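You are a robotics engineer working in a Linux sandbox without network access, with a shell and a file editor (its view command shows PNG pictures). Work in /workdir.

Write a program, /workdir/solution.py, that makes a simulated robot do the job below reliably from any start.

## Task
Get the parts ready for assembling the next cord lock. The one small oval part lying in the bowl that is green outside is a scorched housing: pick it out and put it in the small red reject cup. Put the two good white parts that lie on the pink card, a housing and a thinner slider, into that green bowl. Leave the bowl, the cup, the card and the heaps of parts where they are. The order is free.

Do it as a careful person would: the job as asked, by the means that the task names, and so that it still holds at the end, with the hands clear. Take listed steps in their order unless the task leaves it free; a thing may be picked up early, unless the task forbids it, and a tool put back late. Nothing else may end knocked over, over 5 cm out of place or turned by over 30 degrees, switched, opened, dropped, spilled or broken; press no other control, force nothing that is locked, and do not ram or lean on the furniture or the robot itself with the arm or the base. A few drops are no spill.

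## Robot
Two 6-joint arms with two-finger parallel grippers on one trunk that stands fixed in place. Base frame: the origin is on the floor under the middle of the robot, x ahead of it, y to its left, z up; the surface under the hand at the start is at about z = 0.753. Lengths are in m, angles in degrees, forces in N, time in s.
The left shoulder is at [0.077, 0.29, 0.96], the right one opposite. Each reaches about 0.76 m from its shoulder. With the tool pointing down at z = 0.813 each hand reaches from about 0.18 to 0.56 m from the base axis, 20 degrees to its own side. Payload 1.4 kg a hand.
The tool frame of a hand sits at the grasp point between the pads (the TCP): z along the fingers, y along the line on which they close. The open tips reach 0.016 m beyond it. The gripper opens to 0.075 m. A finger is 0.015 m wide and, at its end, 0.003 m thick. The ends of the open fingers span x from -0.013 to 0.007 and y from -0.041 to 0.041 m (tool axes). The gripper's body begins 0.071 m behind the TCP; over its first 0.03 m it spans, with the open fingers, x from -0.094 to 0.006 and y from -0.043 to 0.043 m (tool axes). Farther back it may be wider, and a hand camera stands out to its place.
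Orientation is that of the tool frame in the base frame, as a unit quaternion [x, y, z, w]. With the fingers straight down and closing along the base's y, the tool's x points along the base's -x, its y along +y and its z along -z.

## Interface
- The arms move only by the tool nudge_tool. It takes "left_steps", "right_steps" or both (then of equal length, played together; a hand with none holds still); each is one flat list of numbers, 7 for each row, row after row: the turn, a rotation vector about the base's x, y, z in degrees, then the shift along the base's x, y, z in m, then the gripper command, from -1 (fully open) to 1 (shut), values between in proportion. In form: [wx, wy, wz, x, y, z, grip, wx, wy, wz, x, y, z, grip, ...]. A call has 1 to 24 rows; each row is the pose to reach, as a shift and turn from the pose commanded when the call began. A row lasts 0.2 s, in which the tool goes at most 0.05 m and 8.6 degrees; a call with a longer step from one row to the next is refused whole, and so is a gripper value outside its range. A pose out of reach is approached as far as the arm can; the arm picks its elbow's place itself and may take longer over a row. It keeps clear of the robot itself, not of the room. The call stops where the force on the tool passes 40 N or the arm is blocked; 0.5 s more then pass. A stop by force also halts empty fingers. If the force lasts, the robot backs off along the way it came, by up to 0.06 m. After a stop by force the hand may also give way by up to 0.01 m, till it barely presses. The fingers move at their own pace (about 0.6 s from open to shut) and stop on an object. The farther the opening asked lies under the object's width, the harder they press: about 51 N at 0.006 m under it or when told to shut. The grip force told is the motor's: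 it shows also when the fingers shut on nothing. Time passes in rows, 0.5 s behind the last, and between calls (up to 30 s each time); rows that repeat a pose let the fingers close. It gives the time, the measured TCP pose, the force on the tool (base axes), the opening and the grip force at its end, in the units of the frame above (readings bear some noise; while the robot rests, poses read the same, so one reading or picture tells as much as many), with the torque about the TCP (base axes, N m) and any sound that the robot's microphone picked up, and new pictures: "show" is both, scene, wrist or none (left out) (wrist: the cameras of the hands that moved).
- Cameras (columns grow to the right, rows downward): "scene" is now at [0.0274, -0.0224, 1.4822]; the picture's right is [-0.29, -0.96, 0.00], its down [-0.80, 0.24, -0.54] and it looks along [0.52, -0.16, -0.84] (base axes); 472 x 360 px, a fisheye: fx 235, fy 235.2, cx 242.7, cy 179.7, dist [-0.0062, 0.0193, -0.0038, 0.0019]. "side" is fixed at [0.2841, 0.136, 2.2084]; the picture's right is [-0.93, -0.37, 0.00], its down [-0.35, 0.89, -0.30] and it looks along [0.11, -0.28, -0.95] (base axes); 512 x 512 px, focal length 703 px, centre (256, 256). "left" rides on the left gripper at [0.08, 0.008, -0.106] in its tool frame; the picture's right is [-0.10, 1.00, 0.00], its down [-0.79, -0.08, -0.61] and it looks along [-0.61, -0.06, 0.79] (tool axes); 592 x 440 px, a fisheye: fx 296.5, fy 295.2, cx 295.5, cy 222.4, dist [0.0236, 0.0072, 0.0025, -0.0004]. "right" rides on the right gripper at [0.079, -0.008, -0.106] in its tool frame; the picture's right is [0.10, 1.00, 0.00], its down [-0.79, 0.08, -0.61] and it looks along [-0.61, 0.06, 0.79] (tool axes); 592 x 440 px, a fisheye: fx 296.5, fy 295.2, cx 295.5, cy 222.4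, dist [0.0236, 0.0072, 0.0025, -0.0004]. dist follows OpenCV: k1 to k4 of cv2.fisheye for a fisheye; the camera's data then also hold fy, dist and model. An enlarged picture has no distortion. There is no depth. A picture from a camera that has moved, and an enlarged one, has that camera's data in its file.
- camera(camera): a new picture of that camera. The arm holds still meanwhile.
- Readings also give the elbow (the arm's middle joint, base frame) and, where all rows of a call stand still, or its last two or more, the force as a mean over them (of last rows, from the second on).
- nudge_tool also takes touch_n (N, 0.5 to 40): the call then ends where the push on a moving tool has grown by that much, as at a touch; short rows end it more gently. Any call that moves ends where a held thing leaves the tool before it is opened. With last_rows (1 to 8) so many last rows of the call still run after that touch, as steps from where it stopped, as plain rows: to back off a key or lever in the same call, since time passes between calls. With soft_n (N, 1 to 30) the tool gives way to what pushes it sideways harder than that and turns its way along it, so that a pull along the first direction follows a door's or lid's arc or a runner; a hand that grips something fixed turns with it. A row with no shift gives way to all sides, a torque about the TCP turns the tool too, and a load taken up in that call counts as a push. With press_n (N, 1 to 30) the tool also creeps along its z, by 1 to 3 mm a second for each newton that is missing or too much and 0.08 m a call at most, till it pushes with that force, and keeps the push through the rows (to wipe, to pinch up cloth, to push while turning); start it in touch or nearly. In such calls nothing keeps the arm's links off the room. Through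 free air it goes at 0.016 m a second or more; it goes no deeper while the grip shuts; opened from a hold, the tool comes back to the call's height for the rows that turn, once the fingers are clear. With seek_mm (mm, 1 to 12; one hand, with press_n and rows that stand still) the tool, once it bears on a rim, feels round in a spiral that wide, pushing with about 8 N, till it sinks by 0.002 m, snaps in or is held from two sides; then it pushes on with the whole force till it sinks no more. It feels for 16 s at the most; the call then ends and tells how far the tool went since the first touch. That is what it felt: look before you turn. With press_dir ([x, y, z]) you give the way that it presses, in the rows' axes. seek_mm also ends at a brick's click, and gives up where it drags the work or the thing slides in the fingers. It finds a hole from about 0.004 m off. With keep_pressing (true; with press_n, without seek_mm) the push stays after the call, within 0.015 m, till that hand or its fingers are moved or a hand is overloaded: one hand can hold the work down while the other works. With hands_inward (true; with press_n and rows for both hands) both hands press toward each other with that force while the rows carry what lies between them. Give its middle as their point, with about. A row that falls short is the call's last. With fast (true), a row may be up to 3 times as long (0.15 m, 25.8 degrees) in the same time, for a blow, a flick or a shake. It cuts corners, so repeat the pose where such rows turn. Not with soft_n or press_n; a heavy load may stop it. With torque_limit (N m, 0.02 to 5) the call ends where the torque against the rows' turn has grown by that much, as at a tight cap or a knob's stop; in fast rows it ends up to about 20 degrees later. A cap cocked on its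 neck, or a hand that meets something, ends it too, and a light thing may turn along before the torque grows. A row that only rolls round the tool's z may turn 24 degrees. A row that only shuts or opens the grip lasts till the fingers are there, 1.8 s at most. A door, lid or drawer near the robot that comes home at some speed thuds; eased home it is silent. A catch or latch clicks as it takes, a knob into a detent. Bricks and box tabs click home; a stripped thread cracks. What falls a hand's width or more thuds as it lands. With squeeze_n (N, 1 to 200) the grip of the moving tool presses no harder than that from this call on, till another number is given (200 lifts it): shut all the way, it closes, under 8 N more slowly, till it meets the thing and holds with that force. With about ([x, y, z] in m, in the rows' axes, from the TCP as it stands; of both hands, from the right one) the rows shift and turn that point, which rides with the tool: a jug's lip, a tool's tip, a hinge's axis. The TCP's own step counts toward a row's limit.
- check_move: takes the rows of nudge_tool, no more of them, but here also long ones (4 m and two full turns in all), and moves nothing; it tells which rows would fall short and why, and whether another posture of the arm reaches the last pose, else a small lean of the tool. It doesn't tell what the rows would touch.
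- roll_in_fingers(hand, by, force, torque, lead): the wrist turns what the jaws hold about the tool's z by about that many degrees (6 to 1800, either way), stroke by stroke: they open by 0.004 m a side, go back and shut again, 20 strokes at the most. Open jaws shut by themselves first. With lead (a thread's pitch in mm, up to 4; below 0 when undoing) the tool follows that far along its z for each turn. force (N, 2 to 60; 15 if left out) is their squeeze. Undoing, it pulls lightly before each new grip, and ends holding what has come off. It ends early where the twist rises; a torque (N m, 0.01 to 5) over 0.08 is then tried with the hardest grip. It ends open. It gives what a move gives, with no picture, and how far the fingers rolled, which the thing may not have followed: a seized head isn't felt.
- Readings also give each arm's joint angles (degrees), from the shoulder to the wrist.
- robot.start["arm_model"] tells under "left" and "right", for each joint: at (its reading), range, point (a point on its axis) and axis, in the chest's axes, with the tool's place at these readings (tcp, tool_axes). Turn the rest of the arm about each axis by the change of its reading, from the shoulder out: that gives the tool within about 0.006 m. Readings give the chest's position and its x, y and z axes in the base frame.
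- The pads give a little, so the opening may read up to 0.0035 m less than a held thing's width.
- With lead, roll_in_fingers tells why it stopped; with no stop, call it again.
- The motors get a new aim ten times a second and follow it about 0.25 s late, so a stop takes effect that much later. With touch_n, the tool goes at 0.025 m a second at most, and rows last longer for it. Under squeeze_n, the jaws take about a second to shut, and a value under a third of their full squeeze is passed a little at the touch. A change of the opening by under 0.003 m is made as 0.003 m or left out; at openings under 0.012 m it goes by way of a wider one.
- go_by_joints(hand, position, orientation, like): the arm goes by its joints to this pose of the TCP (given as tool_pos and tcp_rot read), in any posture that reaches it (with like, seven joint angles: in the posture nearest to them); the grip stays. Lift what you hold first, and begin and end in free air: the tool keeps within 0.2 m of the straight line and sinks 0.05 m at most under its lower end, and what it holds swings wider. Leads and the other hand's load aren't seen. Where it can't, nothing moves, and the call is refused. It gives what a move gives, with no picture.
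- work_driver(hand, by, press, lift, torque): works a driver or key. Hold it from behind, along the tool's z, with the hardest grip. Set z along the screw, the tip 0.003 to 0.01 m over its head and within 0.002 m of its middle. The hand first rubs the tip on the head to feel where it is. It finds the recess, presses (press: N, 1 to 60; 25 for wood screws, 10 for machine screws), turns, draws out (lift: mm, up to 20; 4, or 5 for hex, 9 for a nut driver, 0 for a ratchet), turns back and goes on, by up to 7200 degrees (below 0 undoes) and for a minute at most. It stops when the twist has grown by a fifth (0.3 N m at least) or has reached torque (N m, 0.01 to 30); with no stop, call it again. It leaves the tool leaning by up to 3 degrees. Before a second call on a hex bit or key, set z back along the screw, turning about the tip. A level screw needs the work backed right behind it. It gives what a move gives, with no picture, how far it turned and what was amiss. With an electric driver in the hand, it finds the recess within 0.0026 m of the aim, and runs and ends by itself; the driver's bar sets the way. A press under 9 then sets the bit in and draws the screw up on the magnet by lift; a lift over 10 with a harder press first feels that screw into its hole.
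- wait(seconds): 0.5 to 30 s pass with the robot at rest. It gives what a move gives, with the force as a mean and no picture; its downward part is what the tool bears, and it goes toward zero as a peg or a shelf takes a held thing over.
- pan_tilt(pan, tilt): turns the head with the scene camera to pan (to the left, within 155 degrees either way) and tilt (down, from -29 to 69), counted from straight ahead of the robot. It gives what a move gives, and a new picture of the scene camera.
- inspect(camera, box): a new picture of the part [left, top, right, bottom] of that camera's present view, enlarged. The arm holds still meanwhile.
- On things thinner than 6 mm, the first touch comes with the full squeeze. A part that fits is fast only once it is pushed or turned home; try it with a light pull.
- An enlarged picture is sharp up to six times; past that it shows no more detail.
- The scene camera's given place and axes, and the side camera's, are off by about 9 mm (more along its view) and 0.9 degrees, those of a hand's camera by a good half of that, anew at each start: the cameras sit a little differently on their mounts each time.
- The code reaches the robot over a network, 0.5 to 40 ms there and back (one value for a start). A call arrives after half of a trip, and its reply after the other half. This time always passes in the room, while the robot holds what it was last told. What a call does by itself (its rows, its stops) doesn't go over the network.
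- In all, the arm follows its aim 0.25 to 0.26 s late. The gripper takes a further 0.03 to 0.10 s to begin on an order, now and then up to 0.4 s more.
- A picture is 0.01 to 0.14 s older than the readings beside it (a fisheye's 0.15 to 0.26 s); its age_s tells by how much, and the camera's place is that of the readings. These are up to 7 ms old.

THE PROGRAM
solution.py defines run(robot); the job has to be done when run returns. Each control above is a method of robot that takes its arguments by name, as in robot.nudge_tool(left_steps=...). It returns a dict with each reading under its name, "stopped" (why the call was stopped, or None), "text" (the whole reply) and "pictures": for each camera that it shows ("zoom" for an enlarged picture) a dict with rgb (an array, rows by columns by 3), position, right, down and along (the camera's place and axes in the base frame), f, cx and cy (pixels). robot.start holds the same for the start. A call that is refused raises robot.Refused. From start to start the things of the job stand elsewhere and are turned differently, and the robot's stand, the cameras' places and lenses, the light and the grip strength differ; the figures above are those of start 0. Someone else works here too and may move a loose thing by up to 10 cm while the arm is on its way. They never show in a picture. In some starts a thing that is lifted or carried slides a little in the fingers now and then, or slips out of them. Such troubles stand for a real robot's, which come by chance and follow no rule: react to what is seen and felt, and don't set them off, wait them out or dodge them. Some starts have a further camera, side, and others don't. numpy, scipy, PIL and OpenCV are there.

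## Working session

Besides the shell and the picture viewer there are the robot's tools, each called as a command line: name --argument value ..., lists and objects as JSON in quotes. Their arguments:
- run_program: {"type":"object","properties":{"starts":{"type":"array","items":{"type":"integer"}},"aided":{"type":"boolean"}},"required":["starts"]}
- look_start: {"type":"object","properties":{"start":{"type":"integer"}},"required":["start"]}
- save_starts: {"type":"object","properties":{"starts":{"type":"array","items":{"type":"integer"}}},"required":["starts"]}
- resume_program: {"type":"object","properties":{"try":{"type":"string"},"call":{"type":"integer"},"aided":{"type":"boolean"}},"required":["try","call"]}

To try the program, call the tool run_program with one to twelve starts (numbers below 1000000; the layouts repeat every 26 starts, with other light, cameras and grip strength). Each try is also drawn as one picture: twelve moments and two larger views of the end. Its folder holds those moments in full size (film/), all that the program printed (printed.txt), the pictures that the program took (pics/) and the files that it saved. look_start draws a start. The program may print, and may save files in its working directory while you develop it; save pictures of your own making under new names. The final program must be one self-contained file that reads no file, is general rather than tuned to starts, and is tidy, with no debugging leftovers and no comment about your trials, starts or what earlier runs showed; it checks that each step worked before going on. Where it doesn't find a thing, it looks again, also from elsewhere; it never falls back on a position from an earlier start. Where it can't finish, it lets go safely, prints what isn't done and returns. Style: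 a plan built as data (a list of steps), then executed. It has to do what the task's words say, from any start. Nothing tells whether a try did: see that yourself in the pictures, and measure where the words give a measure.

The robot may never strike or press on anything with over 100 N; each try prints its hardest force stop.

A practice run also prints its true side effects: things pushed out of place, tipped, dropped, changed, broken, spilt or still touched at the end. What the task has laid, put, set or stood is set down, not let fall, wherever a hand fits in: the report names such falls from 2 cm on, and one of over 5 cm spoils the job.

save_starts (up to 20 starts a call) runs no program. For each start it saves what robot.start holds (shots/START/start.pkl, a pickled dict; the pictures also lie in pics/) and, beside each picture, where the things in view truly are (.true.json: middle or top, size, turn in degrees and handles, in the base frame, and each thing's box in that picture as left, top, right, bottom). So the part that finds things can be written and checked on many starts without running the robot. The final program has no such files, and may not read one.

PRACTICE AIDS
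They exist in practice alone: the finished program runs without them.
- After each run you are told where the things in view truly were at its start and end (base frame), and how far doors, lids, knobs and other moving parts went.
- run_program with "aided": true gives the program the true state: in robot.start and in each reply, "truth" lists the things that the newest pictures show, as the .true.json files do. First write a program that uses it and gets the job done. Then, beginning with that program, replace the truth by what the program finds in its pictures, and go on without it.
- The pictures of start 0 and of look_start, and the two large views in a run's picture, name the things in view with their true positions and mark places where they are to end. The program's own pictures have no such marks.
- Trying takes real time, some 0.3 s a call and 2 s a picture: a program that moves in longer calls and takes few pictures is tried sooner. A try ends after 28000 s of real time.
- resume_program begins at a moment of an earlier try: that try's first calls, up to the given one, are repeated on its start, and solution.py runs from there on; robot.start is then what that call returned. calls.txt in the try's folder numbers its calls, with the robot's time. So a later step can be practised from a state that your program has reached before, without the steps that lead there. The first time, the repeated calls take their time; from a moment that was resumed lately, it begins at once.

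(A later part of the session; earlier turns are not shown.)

```bash
cd /workdir && sed -n '/^ 30 /,/^ 41 /p' runs/055_start850653/notes.txt | sed -e 's/  */ /g' | cut -c1-150; ls dev/x_*; cat dev/x_land.py 2>/dev/null | head -50
```

```text
 30 52.7 nudge [ -4.9 1.1 -13.9] got [ -5.5 0.9 -15.9] tw [ 0.4 1.7 -0.2] tip z 25.9 F [-1.8 -0.2 0.7] op 29.2
 31 52.7 track scorched@[528.8 143.2] 91 bowl 1.74 from heel [2.8 0. ]
 32 54.2 nudge [-0.1 -2.2 -6. ] got [ 1.8 -2. -3.9] tw [-0. -0.2 0.1] tip z 21.9 F [0.6 0.4 1.8] op 29.2
 33 55.5 nudge [-1.9 -0.2 -6. ] got [-1.7 -0.9 -7.5] tw [0.2 0.5 0.1] tip z 14.6 F [-2.1 0.5 1.3] op 29.2
 34 56.8 nudge [-0.2 0.7 -6. ] got [-0.6 0.7 -6.3] tw [0.1 0.1 0.2] tip z 8.2 F [ 0.1 -0.6 0.9] op 29.2
 35 58.2 nudge [-2.2 0.7 -6. ] got [-4.1 1.1 -7.5] tw [ 0.2 0.7 -0. ] tip z 0.4 F [-3.8 2.7 0.1] op 29.2
 36 59.5 nudge [-2.4 0.8 -6. ] got [ 1.3 -0.2 -3.4] tw [ 0.2 0.7 -0. ] tip z -2.9 F [-1.2 0.8 1.5] op 29.2
 37 60.8 nudge [-2.4 0.8 -6. ] got [-3.5 0.7 -4.6] tw [ 0.2 0.7 -0. ] tip z -7.8 F [-2.5 1.3 2.9] op 29.2
 38 62.1 nudge [-2.5 0.8 -6. ] got [-0.2 0. -1.6] tw [ 0.2 0.7 -0. ] tip z -9.4 F [-0.1 0.8 4.2] op 29.2
 39 63.5 nudge [-2.5 0.8 -6. ] got [-0.1 0.4 -0.2] tw [ 0.2 0.7 -0. ] tip z -9.7 F [-0.5 0.7 5.3] op 29.2
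 40 64.8 nudge [0. 0. 5.] got [0.1 0.4 0.3] tw [0. 0. 0.] tip z -9.4 F [1.2 0.2 4. ] op 29.2
 40 64.8 !! touch_down the left hand meets the ground at a wrong height
 40 64.8 -- recover
 42 68.3 nudge [0. 0. 0.] got [-0.2 0. 0.3] tw [0. 0. 0.] tip z -9.3 F [-3.5 1.4 4.5] op 35.0
 43 69.9 nudge [ 4. -1.3 9.8] got [0.2 0. 0.2] tw [-0.4 -1.1 0. ] tip z -9.0 F [-0.1 1. 2.2] op 35.0
 44 71.4 nudge [ 4. -1.3 9.8] got [ 0.1 -0.2 0.4] tw [-0.4 -1.1 0. ] tip z -8.6 F [-0.8 0.4 -2.1] op 35.0
 45 72.9 nudge [ 4. -1.3 9.8] got [ 1.7 -0.7 6. ] tw [-0.4 -1.1 0. ] tip z -2.5 F [ 5.2 -1.2 -1.9] op 35.0
 46 75.9 nudge [ 0. 0. 108.1] got [ -0.3 0.2 106.9] tw [0. 0. 0.] tip z 104.4 F [ 0.9 -0.6 -2.5] op 35.0
 46 75.9 -- locate
 47 75.9 look left tilt [-0.5 -1.4] shift [ 0. 0. -16.3] bowl[528.9 143.5]
 48 75.9 parts [529.4 145.6] 0.05 | scorched@[525.6 143.4] 91 bowl 1.75
 48 75.9 -- pick_up
 48 75.9 check left hand would fall short: row 7, 8, 9, 10, 11, 12, 13, 14, 15, 16, 17, 18, 19, 20, 21, 22, 23 (row 7: joint 
 48 75.9 check left hand would fall short: row 7, 8, 9, 10, 11, 12, 13, 14, 15, 16, 17, 18, 19, 20, 21, 22, 23 (row 7: joint 
 48 75.9 GRASP left yaw -83 lean 10 op 30 off [0. 0.] cost 0.7
 49 79.6 nudge [0. 0. 0.] got [ 0.2 -0.5 2.9] tw [0. 0. 0.] tip z 106.6 F [-0.8 0. -1. ] op 32.0
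 49 79.6 check left hand would fall short: row 5, 6, 7, 8 (row 5: joint 4 at its end (1 is at the shoulder); short by 0.003 m
 49 79.6 check left hand would fall short: row 5, 6, 7, 8 (row 5: joint 4 at its end (1 is at the shoulder); short by 0.005 m
 49 79.6 check left hand would fall short: row 6, 7, 8 (row 6: joint 4 at its end (1 is at the shoulder); short by 0.01 m and
 49 79.6 check left hand would fall short: row 7, 8 (row 7: joint 4 at its end (1 is at the shoulder); short by 0.014 m and 1
 49 79.6 check left hand would fall short: row 5, 6, 7, 8 (row 5: joint 4 at its end (1 is at the shoulder); short by 0.005 m
 49 79.6 check left hand would fall short: row 6, 7 (row 6: joint 4 at its end (1 is at the shoulder); short by 0.004 m and 3
 49 79.6 check left hand would fall short: row 7, 8 (row 7: joint 4 at its end (1 is at the shoulder); short by 0.013 m and 1
 49 79.6 check left hand would fall short: row 6, 7, 8 (row 6: joint 4 at its end (1 is at the shoulder); short by 0.013 m an
 49 79.6 check left hand would fall short: row 7, 8 (row 7: joint 4 at its end (1 is at the shoulder); short by 0.009 m and 1
 49 79.6 check left hand would fall short: row 5, 6, 7, 8 (row 5: joint 4 at its end (1 is at the shoulder); short by 0.004 m
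 49 79.6 check left hand would fall short: row 6, 7, 8 (row 6: joint 4 at its end (1 is at the shoulder); short by 0.011 m an
 50 83.2 travel left [529.9 144. 847. ] miss [-0.8 0.6 -9.5] [16.9 60.5 0. 37.1 76. 95.9 43.3]
 51 83.2 calibrate left False [0. 0. 0.]
 51 83.2 travel left [529.9 144. 847. ] miss [-0.8 0.6 -9.5] [16.9 60.5 0. 37.1 76. 95.9 43.3]
 52 83.2 calibrate left False [0. 0. 0.]
 53 87.9 travel left [529.4 142.5 847. ] miss [-2.1 -1.4 5.1] [ 19.6 61.4 0. 38.6 74.1 83.6 -43.2]
 54 87.9 calibrate left False [0. 0. 0.]
 55 89.1 nudge [0. 0. 0.] got [-0.7 0. 0.4] tw [0. 0. 0.] tip z 75.3 F [-2.4 0.4 -0.7] op 29.2
 56 90.9 travel left [526. 140.3 847. ] miss [ 0.2 -0.1 5.5] [ 20.4 60.1 0. 41.1 76. 81.1 -62.2]
 57 90.9 look left tilt [-0.5 -1.8] shift [ 0. 0. -15.8] bowl[529. 163.3] card[628.7 15.6]
 58 90.9 parts [525.6 143.4] 0.05 | scorched@[526.6 162.9] 91 bowl 1.58
 58 90.9 GRASP left yaw -89 lean 10 op 30 off [0. 0.] cost 0.4
 59 94.1 nudge [ 0.8 19.3 5. ] got [ 0.4 15.4 7.1] tw [-0.1 0. -6.5] tip z 82.1 F [ 6.2 -2. 0.7] op 29.2
 59 94.1 travel left [526.6 159.7 847. ] miss [ 0.4 3.9 -2.1] [ 18.8 57.8 0. 43.9 76.7 80.6 -70.9]
 60 94.1 look left tilt [-0.6 -1.8] shift [ 0. 0. -15.6] bowl[531. 166.] card[631.9 18.6]
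 61 94.1 parts [526.6 162.9] 0.035 | scorched@[528.6 165.4] 91 bowl 1.52
 61 94.1 GRASP left yaw -89 lean 10 op 30 off [0. 0.] cost 0.5
 62 96.6 nudge [ 2.5 6.5 -2.4] got [ 0.4 7. -1.1] tw [-0. 0.2 1.3] tip z 81.3 F [-0.4 -0.1 -0.1] op 29.2
 62 96.6 travel left [528.7 162.3 847. ] miss [ 2.1 -0.5 -1.3] [ 18. 57.7 0. 44.3 76.7 80.5 -70.9]
 63 98.3 nudge [ 2.1 -0.5 -53.3] got [ 6.5 -1.8 -41.3] tw [-0. -0. 0.4] tip z 39.6 F [-2.8 0.1 1.6] op 29.2
 64 99.4 nudge [ -4.4 1.3 -12. ] got [ -5.6 1.5 -14.9] tw [0.6 1.3 0.2] tip z 25.0 F [-4.1 0.4 0.5] op 29.2
 65 99.4 track scorched@[527.9 164.3] 92 bowl 1.47 from heel [2.3 0.6]
 66 101.1 nudge [ 0.5 -1.3 -6. ] got [ 1.6 -0.4 -4.2] tw [ 0.2 -0.4 -0.1] tip z 20.8 F [-3. 0.5 1.2] op 29.2
 67 102.4 nudge [-1.1 -0.9 -6. ] got [-1.2 -0.8 -8.9] tw [ 0.2 -0.2 -0.3] tip z 11.9 F [-0.1 -0.1 0.4] op 29.2
 68 103.7 nudge [ 0.1 -0.1 -6. ] got [ 1.8 -0.7 -3.3] tw [-0. 0.1 0. ] tip z 8.5 F [-3.3 1.3 1.2] op 29.2
 69 105.0 nudge [-2.3 0.7 -6. ] got [-3.3 1.2 -6.9] tw [ 0.2 0.7 -0. ] tip z 1.7 F [-2.3 1. 0.9] op 29.2
 70 106.4 nudge [-2.4 0.7 -6. ] got [-4.1 1.4 -7.3] tw [ 0.2 0.7 -0. ] tip z -5.8 F [-5.9 2.6 -0.2] op 29.2
 71 107.7 nudge [-2.5 0.7 -6. ] got [-0.2 0.1 -2. ] tw [ 0.2 0.7 -0. ] tip z -7.9 F [-2.9 1. 1.9] op 29.2
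 72 109.0 nudge [-2.5 0.7 -6. ] got [-0.2 0. -0.2] tw [ 0.2 0.7 -0. ] tip z -8.1 F [-1.2 0.5 3.3] op 29.2
 73 110.4 nudge [-2.5 0.7 -6. ] got [ 0.1 0.2 -0.2] tw [ 0.2 0.7 -0. ] tip z -8.3 F [-4.5 0.9 5.2] op 29.2
 74 111.7 nudge [0. 0. 5.] got [-0.2 -0.2 0.2] tw [0. 0. 0.] tip z -8.1 F [-5. 1.9 3.9] op 29.2
 74 111.7 !! touch_down the left hand meets the ground at a wrong height
 74 111.7 -- recover
 76 115.0 nudge [0. 0. 0.] got [-0.2 -0.2 0.1] tw [0. 0. 0.] tip z -8.1 F [-0.6 0.7 4.8] op 34.7
 77 116.6 nudge [ 4. -1.2 9.7] got [0.4 0.5 0.3] tw [-0.3 -1.2 0. ] tip z -7.8 F [0.8 0.2 2. ] op 34.7
 78 118.1 nudge [ 4. -1.2 9.7] got [ 0. -0.7 0.6] tw [-0.3 -1.2 0. ] tip z -7.2 F [-2. 1.2 -1.6] op 35.0
 79 119.6 nudge [ 4. -1.2 9.7] got [-0.1 0.5 2.4] tw [-0.3 -1.2 0. ] tip z -4.8 F [ 1.2 -0.7 -1.7] op 35.0
 80 121.2 nudge [ 4. -1.1 9.7] got [ 4.1 -1. 10. ] tw [-0.3 -1.2 0. ] tip z 5.5 F [ 1. -0.4 -1.3] op 35.0
 81 123.9 nudge [ 0. 0. 98.1] got [ 2.9 -1. 106.1] tw [0. 0. 0.] tip z 111.7 F [-2.1 0.2 -0.3] op 35.0
 81 123.9 -- locate
 81 123.9 -- visit
 82 127.5 travel left [512.8 171.2 892. ] miss [0.6 3.2 3.9] [16.4 54.1 0. 42.2 76.4 90.1 -0.3]
 83 127.5 look left tilt [-0.6 -2. ] shift [ 0. 0. -15.9] bowl[521.4 159.3] cup[ 435.4 -121.4] card[621.6 10.9]
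 84 127.5 parts [521.4 159.3] 0.035 | scorched@[519. 159.1] 91 bowl 1.74
 84 127.5 -- pick_up
 84 127.5 GRASP left yaw 91 lean 0 op 30 off [0. 0.] cost 1.6
 85 130.4 nudge [0. 0. 0.] got [ 0.5 0.2 -0.1] tw [0. 0. 0.] tip z 120.6 F [ 7.2 -2.8 0.9] op 32.0
 87 132.9 nudge [ -2.8 -2. -11.9] got [ -3.9 -1.5 -14.2] tw [ 0.3 1.5 -0.4] tip z 77.7 F [-1.4 1. 0.9] op 32.0
 87 132.9 travel left [522.5 159. 847. ] miss [ 1.1 -0.5 2.3] [16.9 57.4 0. 45.9 69.2 90.1 0.3]
 88 132.9 calibrate left False [0. 0. 0.]
 89 135.8 travel left [522.4 159.8 847. ] miss [0.3 4.6 2.3] [16.1 57.7 0. 45.3 72.1 96.4 42.9]
 90 135.8 calibrate left False [0. 0. 0.]
 92 141.1 nudge [ 1.2 -6.4 5.3] got [ 2.9 -6.8 9.1] tw [-0.4 -0.3 -1.3] tip z 83.6 F [-0.2 0.9 -0.5] op 32.0
 92 141.1 travel left [521.9 158.3 847. ] miss [-1.7 0.4 -3.8] [ 18.3 56.7 0. 45.7 72. 83.4 -43.2]
 93 141.1 calibrate left False [0. 0. 0.]
 94 142.4 nudge [0. 0. 0.] got [-0.2 -0.3 -0.1] tw [0. 0. 0.] tip z 83.5 F [-3.6 1.2 -0.1] op 29.2
 97 150.6 nudge [3. 4.3 3.1] got [3.3 4.3 1.5] tw [-0.4 -0.7 1.3] tip z 78.4 F [ 4.9 -2.2 0.1] op 29.2
 97 150.6 travel left [519. 161.1 846. ] miss [-0.3 0. 1.6] [ 11.8 51.1 0. 58.2 72.7 90.3 103.2]
 98 150.6 look left tilt [-0.5 -1.3] shift [ 0. 0. -15.7] bowl[529.6 146.2]
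 99 150.6 parts [519. 159.1] 0.05 | scorched@[526.3 145.9] 91 bowl 1.73
 99 150.6 GRASP left yaw 1 lean 10 op 39 off [0. 0.] cost 1.8
100 154.6 nudge [0. 0. 0.] got [-0.2 -0.3 -0.3] tw [0. 0. 0.] tip z 78.1 F [ 0.2 -1.3 0.7] op 39.1
102 159.9 nudge [ -0.3 -1.9 -10.5] got [ 2.5 -2.5 -9.1] tw [ 1.1 -0. -1.3] tip z 81.3 F [-5.6 1.5 0.8] op 39.1
102 159.9 travel left [529.4 146. 847. ] miss [-2.8 0.6 -1.4] [17.6 60.9 0. 38.2 72.2 93.3 18.4]
103 159.9 look left tilt [-0.7 -1.8] shift [ 0. 0. -14.8] bowl[520. 152.9] card[619.1 3.5]
104 159.9 parts [526.3 145.9] 0.035 | scorched@[517.1 152.9] 91 bowl 1.56
104 159.9 GRASP left yaw 91 lean 5 op 30 off [0. 0.] cost 1.7
105 163.1 nudge [0. 0. 0.] got [-0.8 0.1 -2.7] tw [0. 0. 0.] tip z 79.5 F [-2.6 1.8 -0.8] op 30.3
107 168.4 nudge [0.6 2.3 9.6] got [-1.4 1.8 8.1] tw [ 0.4 -0.9 0.9] tip z 78.4 F [ 1.9 -1. -1.5] op 30.3
107 168.4 travel left [517. 156. 846.5] miss [2. 0.5 1.5] [ 14.2 52.4 0. 55.3 76. 94.9 105.2]
108 170.1 nudge [ 2. 0.5 -50.5] got [ 7.4 -0.5 -33. ] tw [ 0.1 -0.6 -0.2] tip z 45.1 F [-1. -0.9 2.5] op 30.3
109 171.5 nudge [ -5.4 1. -17.5] got [ -6.3 1.8 -20.3] tw [ 0.4 1.8 -0.2] tip z 25.2 F [-2.2 0.2 1.3] op 30.3
110 171.5 track scorched@[526.8 145.1] 91 bowl 1.62 from heel [ -6.3 -10.6]
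111 173.4 nudge [10.7 -8.6 -6. ] got [ 9.7 -5.2 -7.8] tw [-0. -0.1 -0.2] tip z 17.4 F [-4.5 1.8 1.1] op 30.3
112 174.7 nudge [ 1. -3.4 -6. ] got [ 1.5 -2.8 -5.4] tw [-0.2 -0.2 0. ] tip z 12.0 F [-3.1 1.7 0.2] op 30.3
113 176.0 nudge [-0.5 -0.6 -6. ] got [ 1.5 -1.4 -3.7] tw [-0. 0. -0.1] tip z 8.2 F [-0.7 0.6 1.3] op 30.3
114 177.3 nudge [-2.2 0.7 -6. ] got [-4.5 1.4 -9.9] tw [ 0.2 0.7 -0. ] tip z -1.8 F [-2.1 1.4 1.3] op 30.3
115 178.7 nudge [-2.4 0.8 -6. ] got [-0.8 0.1 -3.7] tw [ 0.2 0.7 -0. ] tip z -5.6 F [-3.3 1.8 1.9] op 30.3
116 180.0 nudge [-2.4 0.8 -6. ] got [-0.3 -0.1 -2.5] tw [ 0.2 0.7 -0. ] tip z -8.1 F [-3.1 1.1 2. ] op 30.3
117 181.3 nudge [-2.5 0.8 -6. ] got [ 0. 0. -0.1] tw [ 0.2 0.7 -0. ] tip z -8.3 F [-5.6 1.8 3.8] op 30.3
118 182.6 nudge [-2.5 0.8 -6. ] got [-0.1 0.1 -0.3] tw [ 0.2 0.7 -0. ] tip z -8.6 F [-1. 1.6 6.5] op 29.9
119 184.0 nudge [0. 0. 5.] got [-0.3 0. 0.3] tw [0. 0. 0.] tip z -8.3 F [-5.6 2. 4.3] op 30.3
119 184.0 !! touch_down the left hand meets the ground at a wrong height
119 184.0 -- recover
121 187.5 nudge [ 4. -1.3 9.8] got [0.4 0. 0.4] tw [-0.4 -1.1 0. ] tip z -7.9 F [2. 0.8 1.5] op 30.3
122 189.1 nudge [ 4. -1.3 9.8] got [-0.9 0.1 0.6] tw [-0.4 -1.1 0. ] tip z -7.3 F [ 4.7 0. -0.4] op 30.3
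123 190.6 nudge [ 4. -1.3 9.8] got [ 1.3 -0.3 3.2] tw [-0.4 -1.1 0. ] tip z -4.0 F [ 3.3 -0.8 -2. ] op 30.3
124 193.5 nudge [ 0. 0. 110.] got [ -0.7 0.2 108.2] tw [0. 0. 0.] tip z 104.1 F [ 0.4 0.5 -1.8] op 30.3
124 193.5 -- locate
125 193.5 look left tilt [-0.6 -1.2] shift [ 0. 0. -15.7] bowl[529.2 142.8]
126 193.5 parts [517.1 152.9] 0.05 | scorched@[525.5 142.6] 91 bowl 1.73
126 193.5 -- pick_up
126 193.5 GRASP left yaw 1 lean 10 op 39 off [0. 0.] cost 1.8
127 196.6 nudge [0. 0. 0.] got [ 0.8 -0.4 2.9] tw [0. 0. 0.] tip z 106.2 F [ 6. -0.8 -0.3] op 33.0
127 196.6 check left hand would fall short: row 4, 5, 6, 7, 8 (row 4: joint 4 at its end (1 is at the shoulder); short by 0.00
127 196.6 check left hand would fall short: row 4, 5, 6, 7, 8 (row 4: joint 4 at its end (1 is at the shoulder); short by 0.00
127 196.6 check left hand would fall short: row 4, 5, 6, 7, 8 (row 4: joint 4 at its end (1 is at the shoulder); short by 0.00
127 196.6 check left hand would fall short: row 5, 6, 7, 8 (row 5: joint 4 at its end (1 is at the shoulder); short by 0.008 m
127 196.6 check left hand would fall short: row 4, 5, 6, 7, 8 (row 4: joint 4 at its end (1 is at the shoulder); short by 0.00
127 196.6 check left hand would fall short: row 5, 6, 7, 8 (row 5: joint 4 at its end (1 is at the shoulder); short by 0.012 m
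127 196.6 check left hand would fall short: row 4, 5, 6, 7, 8 (row 4: joint 4 at its end (1 is at the shoulder); short by 0.00
127 196.6 check left hand would fall short: row 4, 5, 6, 7, 8 (row 4: joint 4 at its end (1 is at the shoulder); short by 0.00
127 196.6 check left hand would fall short: row 4, 5, 6, 7, 8 (row 4: joint 4 at its end (1 is at the shoulder); short by 0.00
127 196.6 check left hand would fall short: row 4, 5, 6, 7, 8 (row 4: joint 4 at its end (1 is at the shoulder); short by 0.01
127 196.6 check left hand would fall short: row 5, 6, 7, 8 (row 5: joint 4 at its end (1 is at the shoulder); short by 0.01 m 
127 196.6 check left hand would fall short: row 5, 6, 7, 8 (row 5: joint 4 at its end (1 is at the shoulder); short by 0.01 m 
127 196.6 check left hand would fall short: row 5, 6, 7, 8 (row 5: joint 4 at its end (1 is at the shoulder); short by 0.012 m
127 196.6 check left hand would fall short: row 3, 4, 5, 6, 7, 8 (row 3: joint 4 at its end (1 is at the shoulder); short by 0
128 201.9 travel left [517.3 146.8 847.4] miss [-1.5 -0.1 -0.9] [18.4 44.2 0. 69.4 48.7 90. 0.1]
129 201.9 calibrate left False [0. 0. 0.]
131 205.8 nudge [ -0.3 5.8 -11.6] got [ 0.7 5.8 -8. ] tw [0.3 1.1 1. ] tip z 83.5 F [-0.6 -0.6 1.2] op 33.0
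131 205.8 travel left [530.2 143.3 847. ] miss [-1. -0. -3.6] [17.4 60.5 0. 38.4 74.6 97.2 43.4]
132 205.8 calibrate left False [0. 0. 0.]
134 211.3 nudge [ 0.4 -6. 11.8] got [ 0.2 -5.8 13.1] tw [-1.3 0.2 -0.9] tip z 81.2 F [-2.4 1. -0.7] op 33.0
134 211.3 travel left [529.7 141.8 847. ] miss [ 0.2 -0.2 -1.3] [ 19.9 60.8 0. 38.4 74.8 83.5 -43.4]
135 211.3 calibrate left False [0. 0. 0.]
136 212.8 nudge [0. 0. 0.] got [ 0.9 -0.3 0. ] tw [0. 0. 0.] tip z 81.1 F [ 4.2 -1.2 0.6] op 39.1
138 217.1 nudge [2.9 4.4 2.3] got [2.1 3.4 1.8] tw [ 0.3 -0.3 1. ] tip z 79.5 F [-2.8 1.1 -1.3] op 39.1
138 217.1 travel left [528.6 142.6 847. ] miss [0.8 1. 0.5] [18.2 60.2 0. 40. 71.6 93.4 18.8]
139 217.1 look left tilt [-0.7 -1.8] shift [ 0. 0. -15.3] bowl[521.1 155.4] card[621. 6.7]
140 217.1 parts [525.5 142.6] 0.05 | scorched@[517.7 155.4] 92 bowl 1.56
140 217.1 GRASP left yaw 2 lean 10 op 39 off [0. 0.] cost 1.8
141 220.6 nudge [-7. 13.9 0.2] got [-6.8 14.9 -2.3] tw [0.1 0.6 0.9] tip z 77.4 F [ 7.6 -2.8 -0.5] op 39.1
141 220.6 travel left [520.8 155.5 847. ] miss [-0.2 -1. 2.5] [16.9 57.2 0. 46.4 69.3 93.6 18.8]
142 220.6 look left tilt [-0.6 -1.9] shift [ 0. 0. -15.7] bowl[520.7 155.3] card[620.4 6.7]
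143 220.6 parts [517.7 155.4] 0.035 | scorched@[517.4 155.3] 92 bowl 1.55
< truncated lines 163-1024 >
... [-1.4 1.1 1.2] op 28.6
798 1100.6 -- locate
799 1100.6 look left tilt [-0.6 -1.4] shift [-13. -0.5 2.8] card[617.7 3.6]
800 1100.6 parts [598.1 43.2] 0.05 | slider@[597.5 36.6] 3 - 1.94
800 1100.6 -- pick_up
800 1100.6 check right hand would fall short: row 7, 8, 9, 10, 11, 12, 13, 14, 15, 16, 17, 18, 19, 20, 21, 22, 23 (row 7: the a
800 1100.6 GRASP left yaw -3 lean 35 op 34 off [0. 0.] cost 27.4
801 1104.0 nudge [0. 0. 0.] got [ 1. -0.6 4. ] tw [0. 0. 0.] tip z 113.6 F [-2.3 2.2 1.7] op 34.3
803 1106.7 nudge [ 3.6 1.4 11.4] got [1.6 2.3 3.5] tw [-0.8 -1.2 -0.2] tip z 72.0 F [ 6.8 -3.2 -1. ] op 34.3
803 1106.7 travel left [593.7 36.8 847.1] miss [ 2. -0.9 7.9] [ 28. 68.8 0. 33.1 47.7 103.7 20.9]
804 1106.7 look left tilt [-0.6 -1.4] shift [-13. -0.5 1.5] card[622.4 2.7]
805 1106.7 parts [597.5 36.6] 0.05 | slider@[601.9 35.7] 3 - 1.82
805 1106.7 GRASP left yaw -9 lean 35 op 34 off [0. 0.] cost 28.3
806 1110.0 nudge [ 0. 0. 16.6] got [ 3.9 -0.9 31.8] tw [0. 0. 0.] tip z 102.5 F [-5.4 2.2 -0.3] op 34.3
807 1111.3 nudge [ 2.6 -0.5 -22.6] got [ 2. -0.9 -26.5] tw [ 0.7 1. -5.7] tip z 75.9 F [ 1.5 -1.2 1. ] op 34.3
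807 1111.3 travel left [598.2 36.3 847.1] miss [0.6 0.4 3.9] [ 27.4 71.4 0. 27. 50.2 100.7 15.2]
808 1113.0 nudge [ 0.6 0.4 -52.8] got [ 3.7 -1.2 -40.3] tw [-0.5 -0.3 0.1] tip z 35.8 F [-3.6 1.6 2.2] op 34.3
809 1114.1 nudge [ -3.1 1.6 -12.5] got [ -4.4 2.6 -18.1] tw [0.2 0.7 0.1] tip z 17.6 F [-2.1 0.3 1.2] op 34.3
810 1114.1 track slider@[598.5 36.1] 4 - 1.65 from heel [-1.7 -0.8]
811 1115.8 nudge [-2.1 -0.6 -6. ] got [-0.6 -0.3 -3.8] tw [ 0.1 -0. 0.2] tip z 13.8 F [ 0.6 -1.3 0.5] op 34.3
812 1117.1 nudge [-1.5 -0.3 -6. ] got [-1. -0.2 -5.8] tw [ 0.2 -0. -0.1] tip z 8.0 F [-3.6 2.4 1.5] op 34.3
813 1118.4 nudge [-0.5 -0.1 -6. ] got [-0.2 -0.4 -6. ] tw [ 0. -0.3 0.1] tip z 2.1 F [ 2.6 -1.2 3.8] op 34.3
814 1119.8 nudge [-1.8 0.9 -6. ] got [ 0. 0.4 -0.2] tw [ 0.3 0.5 -0. ] tip z 1.9 F [ 1.6 -1.9 3.7] op 34.3
815 1121.1 nudge [-1.8 0.9 -6. ] got [-0.6 -1. -0.2] tw [ 0.3 0.5 -0. ] tip z 1.7 F [ 3.1 -2.5 4.1] op 34.3
816 1122.4 nudge [-1.8 0.9 -6. ] got [ 0.1 0.8 -0.5] tw [ 0.3 0.5 -0. ] tip z 1.2 F [-4.9 2.4 5.1] op 34.3
817 1123.8 nudge [0. 0. 5.] got [-0.1 -0.3 0.2] tw [0. 0. 0.] tip z 1.4 F [ 0. -0.3 6.3] op 34.3
817 1123.8 TOUCH miss [0.3 0.4 1.9] [ 0. -0. 0.1]
817 1123.8 feel [-10. -2. 19.8]
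818 1123.8 track slider@[598. 34.1] 4 - 1.66 from heel [ 1.5 -1.7]
819 1125.9 nudge [0. 0. 0.] got [ 0.5 -1.8 -0.1] tw [0. 0. 0.] tip z 3.2 F [-5.8 3.5 4.2] op 16.7
820 1125.9 track slider@[599.3 34.3] 3 - 1.40 from heel [1.9 0.5]
821 1127.5 nudge [0. 0. 0.] got [0.5 5.5 0.6] tw [0. 0. 0.] tip z 3.5 F [ 1.4 -1. 5.1] op 33.3
822 1129.2 nudge [ 3.6 -1.7 12. ] got [0.4 0.2 0.5] tw [-0.5 -1.1 0. ] tip z 4.1 F [ 2.1 -1.4 2.5] op 33.3
823 1131.0 nudge [ 3.6 -1.7 12. ] got [ 0.1 -0.2 0.1] tw [-0.5 -1.1 0. ] tip z 4.2 F [-0.9 0.8 -1. ] op 33.7
824 1132.7 nudge [ 3.6 -1.7 12. ] got [-0.1 -0.5 1.8] tw [-0.5 -1.1 0. ] tip z 6.1 F [ 6.7 -3.6 -2.7] op 33.7
825 1134.4 nudge [ 3.5 -1.7 12. ] got [ 2.1 -1.8 10.4] tw [-0.5 -1.1 0. ] tip z 16.6 F [ 2.2 -0.2 -2.1] op 33.7
826 1136.2 nudge [ 0. 0. 38.3] got [ 0.6 0. 37.2] tw [0. 0. 0.] tip z 53.8 F [ 1.7 0.1 -2.3] op 33.7
827 1137.7 nudge [ -4. -3.7 -30.5] got [ 2.4 -4.2 -9.7] tw [ 0. 0.9 -0.1] tip z 44.1 F [-5.2 3.4 0.5] op 33.7
828 1139.0 nudge [ -6.4 0.5 -20.8] got [ -6.7 -1.2 -19.6] tw [ 0.8 1.9 -0.3] tip z 24.5 F [-3.8 2.5 1.3] op 33.7
829 1139.0 track slider@[600.5 31.8] 3 - 1.65 from heel [3.9 0.4]
830 1140.7 nudge [ 1.4 -0.9 -6. ] got [ 0.4 -0.5 -3.7] tw [ 0.1 -0. -0.2] tip z 20.8 F [-2.8 1.5 2. ] op 33.7
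831 1142.0 nudge [ 1. -0.4 -6. ] got [ 0.3 0.2 -11. ] tw [ 0.1 -0. -0.1] tip z 9.8 F [-5.4 1.9 0.6] op 33.7
832 1143.3 nudge [ 0.7 -0.6 -6. ] got [ 2.2 -1.2 -3.5] tw [-0.1 -0.3 -0.1] tip z 6.3 F [-1.6 1.1 2. ] op 33.7
833 1144.7 nudge [-1.5 0.6 -6. ] got [-0.1 -0.5 -2.6] tw [ 0.1 0.1 -0.1] tip z 3.7 F [ 4.5 -1.8 3.6] op 33.3
834 1146.0 nudge [-1.7 0.9 -6. ] got [ 0. 0.1 -0.3] tw [ 0.3 0.5 -0. ] tip z 3.4 F [-3.6 2. 4.2] op 33.3
835 1147.3 nudge [-1.8 0.9 -6. ] got [ 0. 0.1 -0.1] tw [ 0.3 0.5 -0. ] tip z 3.3 F [-4.4 2.9 4.1] op 33.3
836 1148.7 nudge [-1.8 0.9 -6. ] got [-0.1 -0.1 -0.2] tw [ 0.3 0.5 -0. ] tip z 3.1 F [-0.2 0.8 7.4] op 33.3
837 1150.0 nudge [0. 0. 5.] got [0.1 0. 0.2] tw [0. 0. 0.] tip z 3.3 F [-5. 3.4 4.7] op 33.3
837 1150.0 TOUCH miss [-1.4 1. -0. ] [0.2 0.3 0.1]
837 1150.0 feel [-10. -2. 19.8]
838 1150.0 track slider@[597.9 32.2] 3 - 1.60 from heel [-1.9 1.9]
839 1151.9 nudge [0. 0. 0.] got [ 0.6 -0.9 -0.1] tw [0. 0. 0.] tip z 3.2 F [-6.9 3.4 4.1] op 16.0
840 1151.9 track slider@[597.2 29.8] 178 - 1.31 from heel [-3. 0.3]
841 1153.5 nudge [0. 0. 0.] got [0.5 6.1 0.3] tw [0. 0. 0.] tip z 3.3 F [-5.7 4.5 4.6] op 33.7
842 1155.2 nudge [ 3.6 -1.8 12.1] got [0.2 0. 0.7] tw [-0.5 -1.1 0. ] tip z 4.0 F [1.5 0.4 2.4] op 33.7
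843 1156.9 nudge [ 3.5 -1.7 12.1] got [-0.8 -0.4 0.4] tw [-0.5 -1.1 0. ] tip z 4.4 F [ 5.2 -3. 0.7] op 34.0
844 1158.7 nudge [ 3.5 -1.7 12.1] got [-0.2 -1.8 2.2] tw [-0.5 -1.1 0. ] tip z 6.7 F [ 5.4 -2.1 -1.6] op 34.0
845 1160.4 nudge [ 3.5 -1.7 12.1] got [ 2.4 -3.2 11.3] tw [-0.5 -1.1 0. ] tip z 18.1 F [ 6.4 -2.3 -0.9] op 34.0
846 1162.1 nudge [ 0. 0. 36.5] got [-0.4 0.5 33.6] tw [0. 0. 0.] tip z 51.7 F [ 0.7 0.4 -1.4] op 34.0
847 1163.5 nudge [ -8. 0.1 -28.4] got [ -4. -2.7 -11.9] tw [0.5 1.4 0. ] tip z 39.7 F [0.1 0.2 0.2] op 34.0
848 1164.8 nudge [ -4. 2.8 -16.5] got [ -2. 0.7 -10. ] tw [0.6 1. 0.3] tip z 29.8 F [-0.4 1.1 1.7] op 34.0
849 1164.8 track slider@[598.9 29.3] 178 - 1.62 from heel [2.7 1.6]
850 1166.3 nudge [-0.3 1.6 -6. ] got [ -2.8 1.9 -11.5] tw [0.5 1. 0.3] tip z 18.2 F [-7.2 3.9 1. ] op 34.0
851 1167.6 nudge [ 2.5 -0.3 -6. ] got [ 1.6 -0.1 -4.8] tw [ 0. -0.6 -0.2] tip z 13.4 F [-6.7 3.5 1.6] op 34.0
852 1168.9 nudge [ 0.9 -0.2 -6. ] got [ 1.3 -0.7 -6.8] tw [-0.3 -0.6 -0.3] tip z 6.7 F [-2.6 1.4 -0.3] op 34.0
853 1170.2 nudge [-0.4 0.5 -6. ] got [ 1.7 -0.8 -1.3] tw [ 0.1 0.2 -0.1] tip z 5.4 F [-0.2 0.6 1.9] op 34.0
854 1171.6 nudge [-1.7 0.9 -6. ] got [-0.7 0. -1.9] tw [ 0.3 0.5 -0. ] tip z 3.5 F [-6.4 2.7 2.4] op 34.0
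855 1172.9 nudge [-1.8 0.9 -6. ] got [-0.3 -0.4 -0.2] tw [ 0.3 0.5 -0. ] tip z 3.3 F [-4.4 2.6 3.2] op 34.0
856 1174.2 nudge [-1.8 0.9 -6. ] got [ 0.2 0.5 -0.2] tw [ 0.3 0.5 -0. ] tip z 3.1 F [-2.7 2.5 5.4] op 34.0
857 1175.5 nudge [0. 0. 5.] got [0.1 0.1 0.2] tw [0. 0. 0.] tip z 3.3 F [-1.3 0.8 4.5] op 34.0
857 1175.5 TOUCH miss [-1.4 1.1 -0. ] [0. 0.5 0.2]
857 1175.5 feel [-10. -2. 19.8]
858 1175.5 track slider@[597.9 30.5] 178 - 1.60 from heel [0.7 1.8]
859 1177.4 nudge [0. 0. 0.] got [ 0.6 -1.3 0. ] tw [0. 0. 0.] tip z 3.3 F [ 3.8 -1.7 5.3] op 16.7
860 1177.4 track slider@[596.4 27.7] 176 - 1.40 from heel [-1.2 0.1]
861 1178.9 nudge [0. 0. 0.] got [-0.1 -2.5 0.4] tw [0. 0. 0.] tip z 3.5 F [ 4.3 -3. 4.1] op 33.7
862 1180.7 nudge [ 3.5 -1.8 12.2] got [ 0.3 -0.2 0.3] tw [-0.5 -1.1 0. ] tip z 3.9 F [-6.6 1.6 0.4] op 33.7
863 1182.4 nudge [ 3.5 -1.8 12.2] got [-1.9 1.6 0.3] tw [-0.5 -1.1 0. ] tip z 4.2 F [-3.2 1. 0.2] op 33.7
864 1184.1 nudge [ 3.5 -1.8 12.1] got [ 0.4 -0.6 6.1] tw [-0.5 -1.1 0. ] tip z 10.3 F [13.5 -7.9 -1.8] op 33.7
865 1185.8 nudge [ 0. 0. 46.2] got [-0.5 0.9 41.3] tw [0. 0. 0.] tip z 51.6 F [ 0.6 -0.1 -2.2] op 33.7
866 1187.2 nudge [ -2.3 2.6 -28.4] got [ 1.6 0. -12.4] tw [0.2 0.2 0.6] tip z 39.2 F [ 2.2 -1.4 0.9] op 33.7
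867 1188.5 nudge [ -3.9 2.6 -16. ] got [-1.9 2.4 -9.7] tw [0.9 1.2 0.2] tip z 29.6 F [-5.1 2.2 0.9] op 33.7
868 1188.5 track slider@[599.1 27.4] 176 - 1.67 from heel [ 3.8 -1.2]
869 1190.0 nudge [ 0.8 -0.1 -6. ] got [-1.1 1.5 -9.4] tw [-0.1 0.6 -0.2] tip z 20.1 F [-7. 3.4 0.1] op 33.7
870 1191.3 nudge [ 1.9 -1.6 -6. ] got [ 3.4 -1.7 -3.4] tw [-0.4 -0.2 -0.2] tip z 16.8 F [ 1. -1.1 1.4] op 33.7
871 1192.7 nudge [-1.5 0.1 -6. ] got [-0.9 0.1 -4. ] tw [ 0.2 0.4 -0. ] tip z 12.8 F [ 0.3 -0.5 1.6] op 33.7
872 1194.0 nudge [-0.6 0. -6. ] got [-1.7 0.3 -8.6] tw [ 0.1 0.2 -0.1] tip z 4.1 F [-5. 3. 1.1] op 33.7
873 1195.3 nudge [-1.8 0.9 -6. ] got [ 0.2 0.3 -0.3] tw [ 0.3 0.5 -0. ] tip z 3.9 F [-4.8 2.7 2.6] op 33.7
874 1196.6 nudge [-1.8 0.9 -6. ] got [-0.1 0.2 -0.4] tw [ 0.3 0.5 -0. ] tip z 3.5 F [-5.8 2.7 5. ] op 33.7
875 1198.0 nudge [-1.8 0.9 -6. ] got [-0.2 0.1 -0.2] tw [ 0.3 0.5 -0. ] tip z 3.3 F [ 0.1 -0.6 6.6] op 33.3
876 1199.3 nudge [0. 0. 5.] got [-0.1 -0.2 0.2] tw [0. 0. 0.] tip z 3.5 F [ 1.3 -0.9 4.9] op 33.3
876 1199.3 TOUCH miss [ 1.3 -0.7 -0.2] [-0.1 -0.5 -0.1]
876 1199.3 feel [-10. -2. 19.8]
877 1199.3 track slider@[597.8 28. ] 177 - 1.59 from heel [ 3.3 -1.3]
878 1201.2 nudge [ 3.5 -1.8 12.1] got [0. 0. 0.8] tw [-0.5 -1.1 0. ] tip z 4.1 F [-2.9 1.7 1.5] op 33.7
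879 1202.9 nudge [ 3.5 -1.8 12.1] got [-0.8 0.3 1.1] tw [-0.5 -1.1 0. ] tip z 5.1 F [-4.1 2. -0.8] op 33.7
880 1204.6 nudge [ 3.5 -1.8 12. ] got [ 1.7 -0.7 4.2] tw [-0.5 -1.1 0. ] tip z 9.4 F [ 6.3 -3.9 -1.3] op 33.7
881 1206.4 nudge [ 0. 0. 47.4] got [-0.4 0.5 44.6] tw [0. 0. 0.] tip z 54.0 F [ 0.4 -0.8 -2.4] op 33.7
882 1207.9 nudge [ 1.2 -1.2 -30.7] got [ 5.9 -3.8 -9.9] tw [-0. -0.5 0.1] tip z 44.0 F [ 2.8 -2. 1.8] op 33.7
883 1209.2 nudge [ -4.7 2.6 -20.8] got [ -5.3 2.3 -20.2] tw [1. 1.6 0.1] tip z 23.9 F [-4.6 3.4 1.6] op 33.7
884 1209.2 track slider@[598.1 26.7] 176 - 1.64 from heel [ 2.3 -1.2]
885 1210.8 nudge [ 0.9 -1. -6. ] got [-0.3 0.7 -9.6] tw [ 0.1 -0. 0.1] tip z 14.3 F [-7.3 4.3 0.4] op 33.7
886 1212.1 nudge [ 1.2 -1.7 -6. ] got [ 3.2 -3. -5.5] tw [-0.2 -0.6 -0. ] tip z 8.8 F [-0.4 0.1 0.2] op 33.7
887 1213.4 nudge [-2. 1.3 -6. ] got [-1. 0.9 -4.7] tw [0.3 0.6 0. ] tip z 4.1 F [-4.6 3.1 1.2] op 33.7
888 1214.7 nudge [-1.7 0.9 -6. ] got [ 0.1 0.5 -0.4] tw [ 0.3 0.5 -0. ] tip z 3.7 F [-1. 1. 3.2] op 33.7
889 1216.1 nudge [-1.7 0.9 -6. ] got [-0.3 -0.5 -0.1] tw [ 0.3 0.5 -0. ] tip z 3.6 F [-5.5 2.3 2.8] op 33.7
890 1217.4 nudge [-1.7 0.9 -6. ] got [ 0.2 0.5 -0.2] tw [ 0.3 0.5 -0. ] tip z 3.3 F [-1.2 0.6 6. ] op 33.3
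891 1218.7 nudge [0. 0. 5.] got [0. 0. 0.1] tw [0. 0. 0.] tip z 3.4 F [ 0.4 -1. 4.8] op 33.3
891 1218.7 TOUCH miss [-1. -0.1 -0.2] [-0.4 -0.1 -0.3]
891 1218.7 feel [-9.9 -2. 19.7]
892 1218.7 track slider@[596. 26.4] 176 - 1.61 from heel [-1.7 -1.5]
893 1220.4 nudge [0. 0. 0.] got [ 0. -1.7 0. ] tw [0. 0. 0.] tip z 3.4 F [-6.2 2.3 3.1] op 16.0
894 1220.4 track slider@[597.1 26.4] 175 - 1.37 from heel [-0.9 0.5]
895 1221.9 nudge [0. 0. 0.] got [0.4 0.2 0.1] tw [0. 0. 0.] tip z 3.5 F [-0.9 -0.4 2.6] op 13.3
895 1221.9 SHUT 13.3 7.5
896 1221.9 track slider@[597.5 25.8] 174 - 1.20 from heel [-0.8 -0.2]
896 1221.9 PINCH slid w 14.0 lean 35 rel -0.8 skew 3
897 1223.9 nudge [ 3.5 -1.8 12.2] got [-0.7 0. 0.3] tw [-0.5 -1.1 0. ] tip z 3.8 F [-5.1 3.9 1. ] op 13.3
898 1225.6 nudge [ 3.5 -1.8 12.2] got [0.7 0.1 0.5] tw [-0.5 -1.1 0. ] tip z 4.3 F [-1.3 0.9 -0.9] op 13.3
899 1227.3 nudge [ 3.5 -1.8 12.2] got [-0.4 0.3 4.6] tw [-0.5 -1.1 0. ] tip z 8.9 F [ 4.3 -2.7 -2. ] op 13.3
899 1227.3 SHORT row 8 (row 8: the arm is stretched; short by 0.012 m and 0.0 degrees)
right_tool_pos: [0.2553, -0.4
900 1229.5 nudge [ 0. 0. 93.9] got [ 2.9 -0.7 97.1] tw [0. 0. 0.] tip z 106.1 F [-2. 1.2 -0.3] op 13.3
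900 1229.5 -- put_in
901 1233.3 travel left [511.1 165.8 847.5] miss [3.1 0.1 8.8] [17.3 41.1 0. 82.1 34.9 96.7 13. ]
902 1233.3 look left tilt [-0.5 -2. ] shift [-13.9 -0.3 3.6] bowl[515.4 156.3] card[620.6 5.1]
903 1233.3 parts [515.4 156.3] 0.028 | scorched@[508. 154.9] 94 bowl 1.52
904 1236.8 nudge [ 7.1 -0.3 -13.7] got [ 8.5 1.2 -4.3] tw [-0.9 -0.3 0.2] tip z 67.3 F [-2.6 1. 0.7] op 13.3
905 1237.9 nudge [-1.4 -1.5 -9.4] got [-2. -1.2 -8.7] tw [0.3 0.9 0.1] tip z 58.6 F [-2. 1. 0.5] op 13.3
905 1237.9 RELEASE left yaw -3 lean 25 op 22 off [0.4 9. ] cost 14.2
906 1239.4 nudge [ 0.6 -0.3 -30.7] got [ 2.8 -1.4 -27. ] tw [-0.1 -0.1 0.1] tip z 31.6 F [ 0.8 -0.3 2.2] op 13.3
907 1240.8 nudge [-2.2 1.1 -6. ] got [-1.3 0.5 -6.6] tw [0.2 0.5 0.2] tip z 25.0 F [-0.2 0.1 1. ] op 13.3
908 1242.6 nudge [-0.9 0.6 -6. ] got [-0.5 0.7 -6.7] tw [ 0.3 0.2 -0.2] tip z 18.3 F [-2.6 1. 1. ] op 13.6
909 1243.9 nudge [-0.4 -0.1 -6. ] got [ 1.7 -0.7 -2.2] tw [ 0. -0.2 -0.2] tip z 16.1 F [-3.1 0.5 3.1] op 13.6
910 1245.3 nudge [-2.2 0.6 -6. ] got [ 1. -0.7 -0.3] tw [ 0.2 0.7 -0. ] tip z 15.8 F [-4.3 1.9 4.7] op 13.6
911 1246.6 nudge [-2.2 0.6 -6. ] got [ 0.8 0.2 -1.4] tw [ 0.2 0.7 -0. ] tip z 14.4 F [-2.7 0.8 5.5] op 13.6
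912 1247.9 nudge [0. 0. 5.] got [0.1 0.2 0.2] tw [0. 0. 0.] tip z 14.6 F [-0.5 0.4 4.9] op 13.6
912 1247.9 TOUCH miss [-4. 0.9 -6.7] [0.2 0.5 0. ]
913 1249.2 nudge [0. 0. 0.] got [ 0.2 0.4 -0.1] tw [0. 0. 0.] tip z 14.6 F [0.6 0.4 3.7] op 21.4
914 1250.8 nudge [ 3.6 -1. 9.6] got [0. 0. 0.5] tw [-0.3 -1.2 0. ] tip z 15.0 F [ 4.6 -2.2 1.1] op 21.4
915 1252.3 nudge [ 3.6 -1. 9.6] got [0. 0.2 0.5] tw [-0.3 -1.2 0. ] tip z 15.6 F [ 3.9 -0.7 -1.6] op 21.4
916 1253.8 nudge [ 3.6 -1. 9.6] got [-1.4 -0.4 4.9] tw [-0.3 -1.2 0. ] tip z 20.4 F [ 5.1 -1. -1.7] op 21.4
917 1256.2 nudge [ 0. 0. 79.4] got [-0.9 0.3 77.4] tw [0. 0. 0.] tip z 97.9 F [-0.2 -0.5 -2.1] op 21.4
917 1256.2 -- locate
918 1256.2 look left tilt [-0.5 -1.9] shift [-13.9 -0.3 3.7] bowl[514.8 154.2] card[619.6 2.4]
919 1256.2 parts [515.8 165.3] 0.05 | slider@[521.1 169.3] 169 bowl 1.81 | good hou@[525.5 148.2] 101 bowl 1.70 | scorched@[507.1 152.7] 95 bowl 1.55
919 1256.2 -- locate
920 1256.2 look left tilt [-0.5 -1.8] shift [-13.9 -0.3 3.7] bowl[514.7 154.1] card[619.5 2.3]
921 1256.2 parts [527.4 157.8] 0.05 | slider@[521.1 169.3] 169 bowl 1.81 | good hou@[525.4 148.1] 101 bowl 1.65 | scorched@[507.1 152.7] 95 bowl 1.59
923 1264.9 nudge [-5.3 -0.5 -6.5] got [-6.8 -1.2 -6.3] tw [-0.3 0.9 -0.2] tip z 260.1 F [2.3 0.5 1.3] op 21.4
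923 1264.9 travel left [ 252. 420. 1026.] miss [ 1.5 0.7 -0.2] [-25.3 3.1 0. 92.1 86.7 90.7 -25.1]
dev/x_body.py
dev/x_cloth.py
dev/x_cloth2.py
dev/x_cup.py
dev/x_drop.py
dev/x_firm.py
dev/x_grip.py
dev/x_land.py
dev/x_lean.py
dev/x_lift.py
dev/x_map.py
dev/x_moved.py
dev/x_pop.py
dev/x_shake.py
dev/x_side.py

def series(job, part, source, n):
    spot = job.locate(part, source, BOWL)
    spot, grasp = job.approach(spot, BOWL if source is CARD else CUP)
    arm, out = job.arm, []
    for k in range(n):
        arm.settle(grasp.pose(spot.xy, spot.stop + LOW), 0.005)
        spot = job.track(spot)
        arm.touch_down(grasp.pose(spot.xy, spot.stop))
        dz = spot.stop - arm.tip_height
        arm.feel_ground(spot.stop)
        m = grasp.miss(job.track(spot))
        out.append('%.1f,%.1f,%.1f' % (m[0] * 1000, m[1] * 1000, dz * 1000))
        note("OFF"); arm.lift_off(spot.stop + 2 * LOW)
        arm.settle(grasp.pose(spot.xy, spot.stop + 2.5 * LOW), 0.005)
    note('SERIES', part.name[:4], arm.side[0], 'y%.0f L%.0f' % (grasp.yaw / DEG, grasp.lean / DEG), ' '.join(out))
    arm.lift()
def _run(robot):
    job = Job(robot); job.survey()
    for part, source in ((SCORCHED, BOWL), (HOUSING, CARD), (SLIDER, CARD)):
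        try: series(job, part, source, 4)
        except Mishap as e: print(e); job.recover()
```

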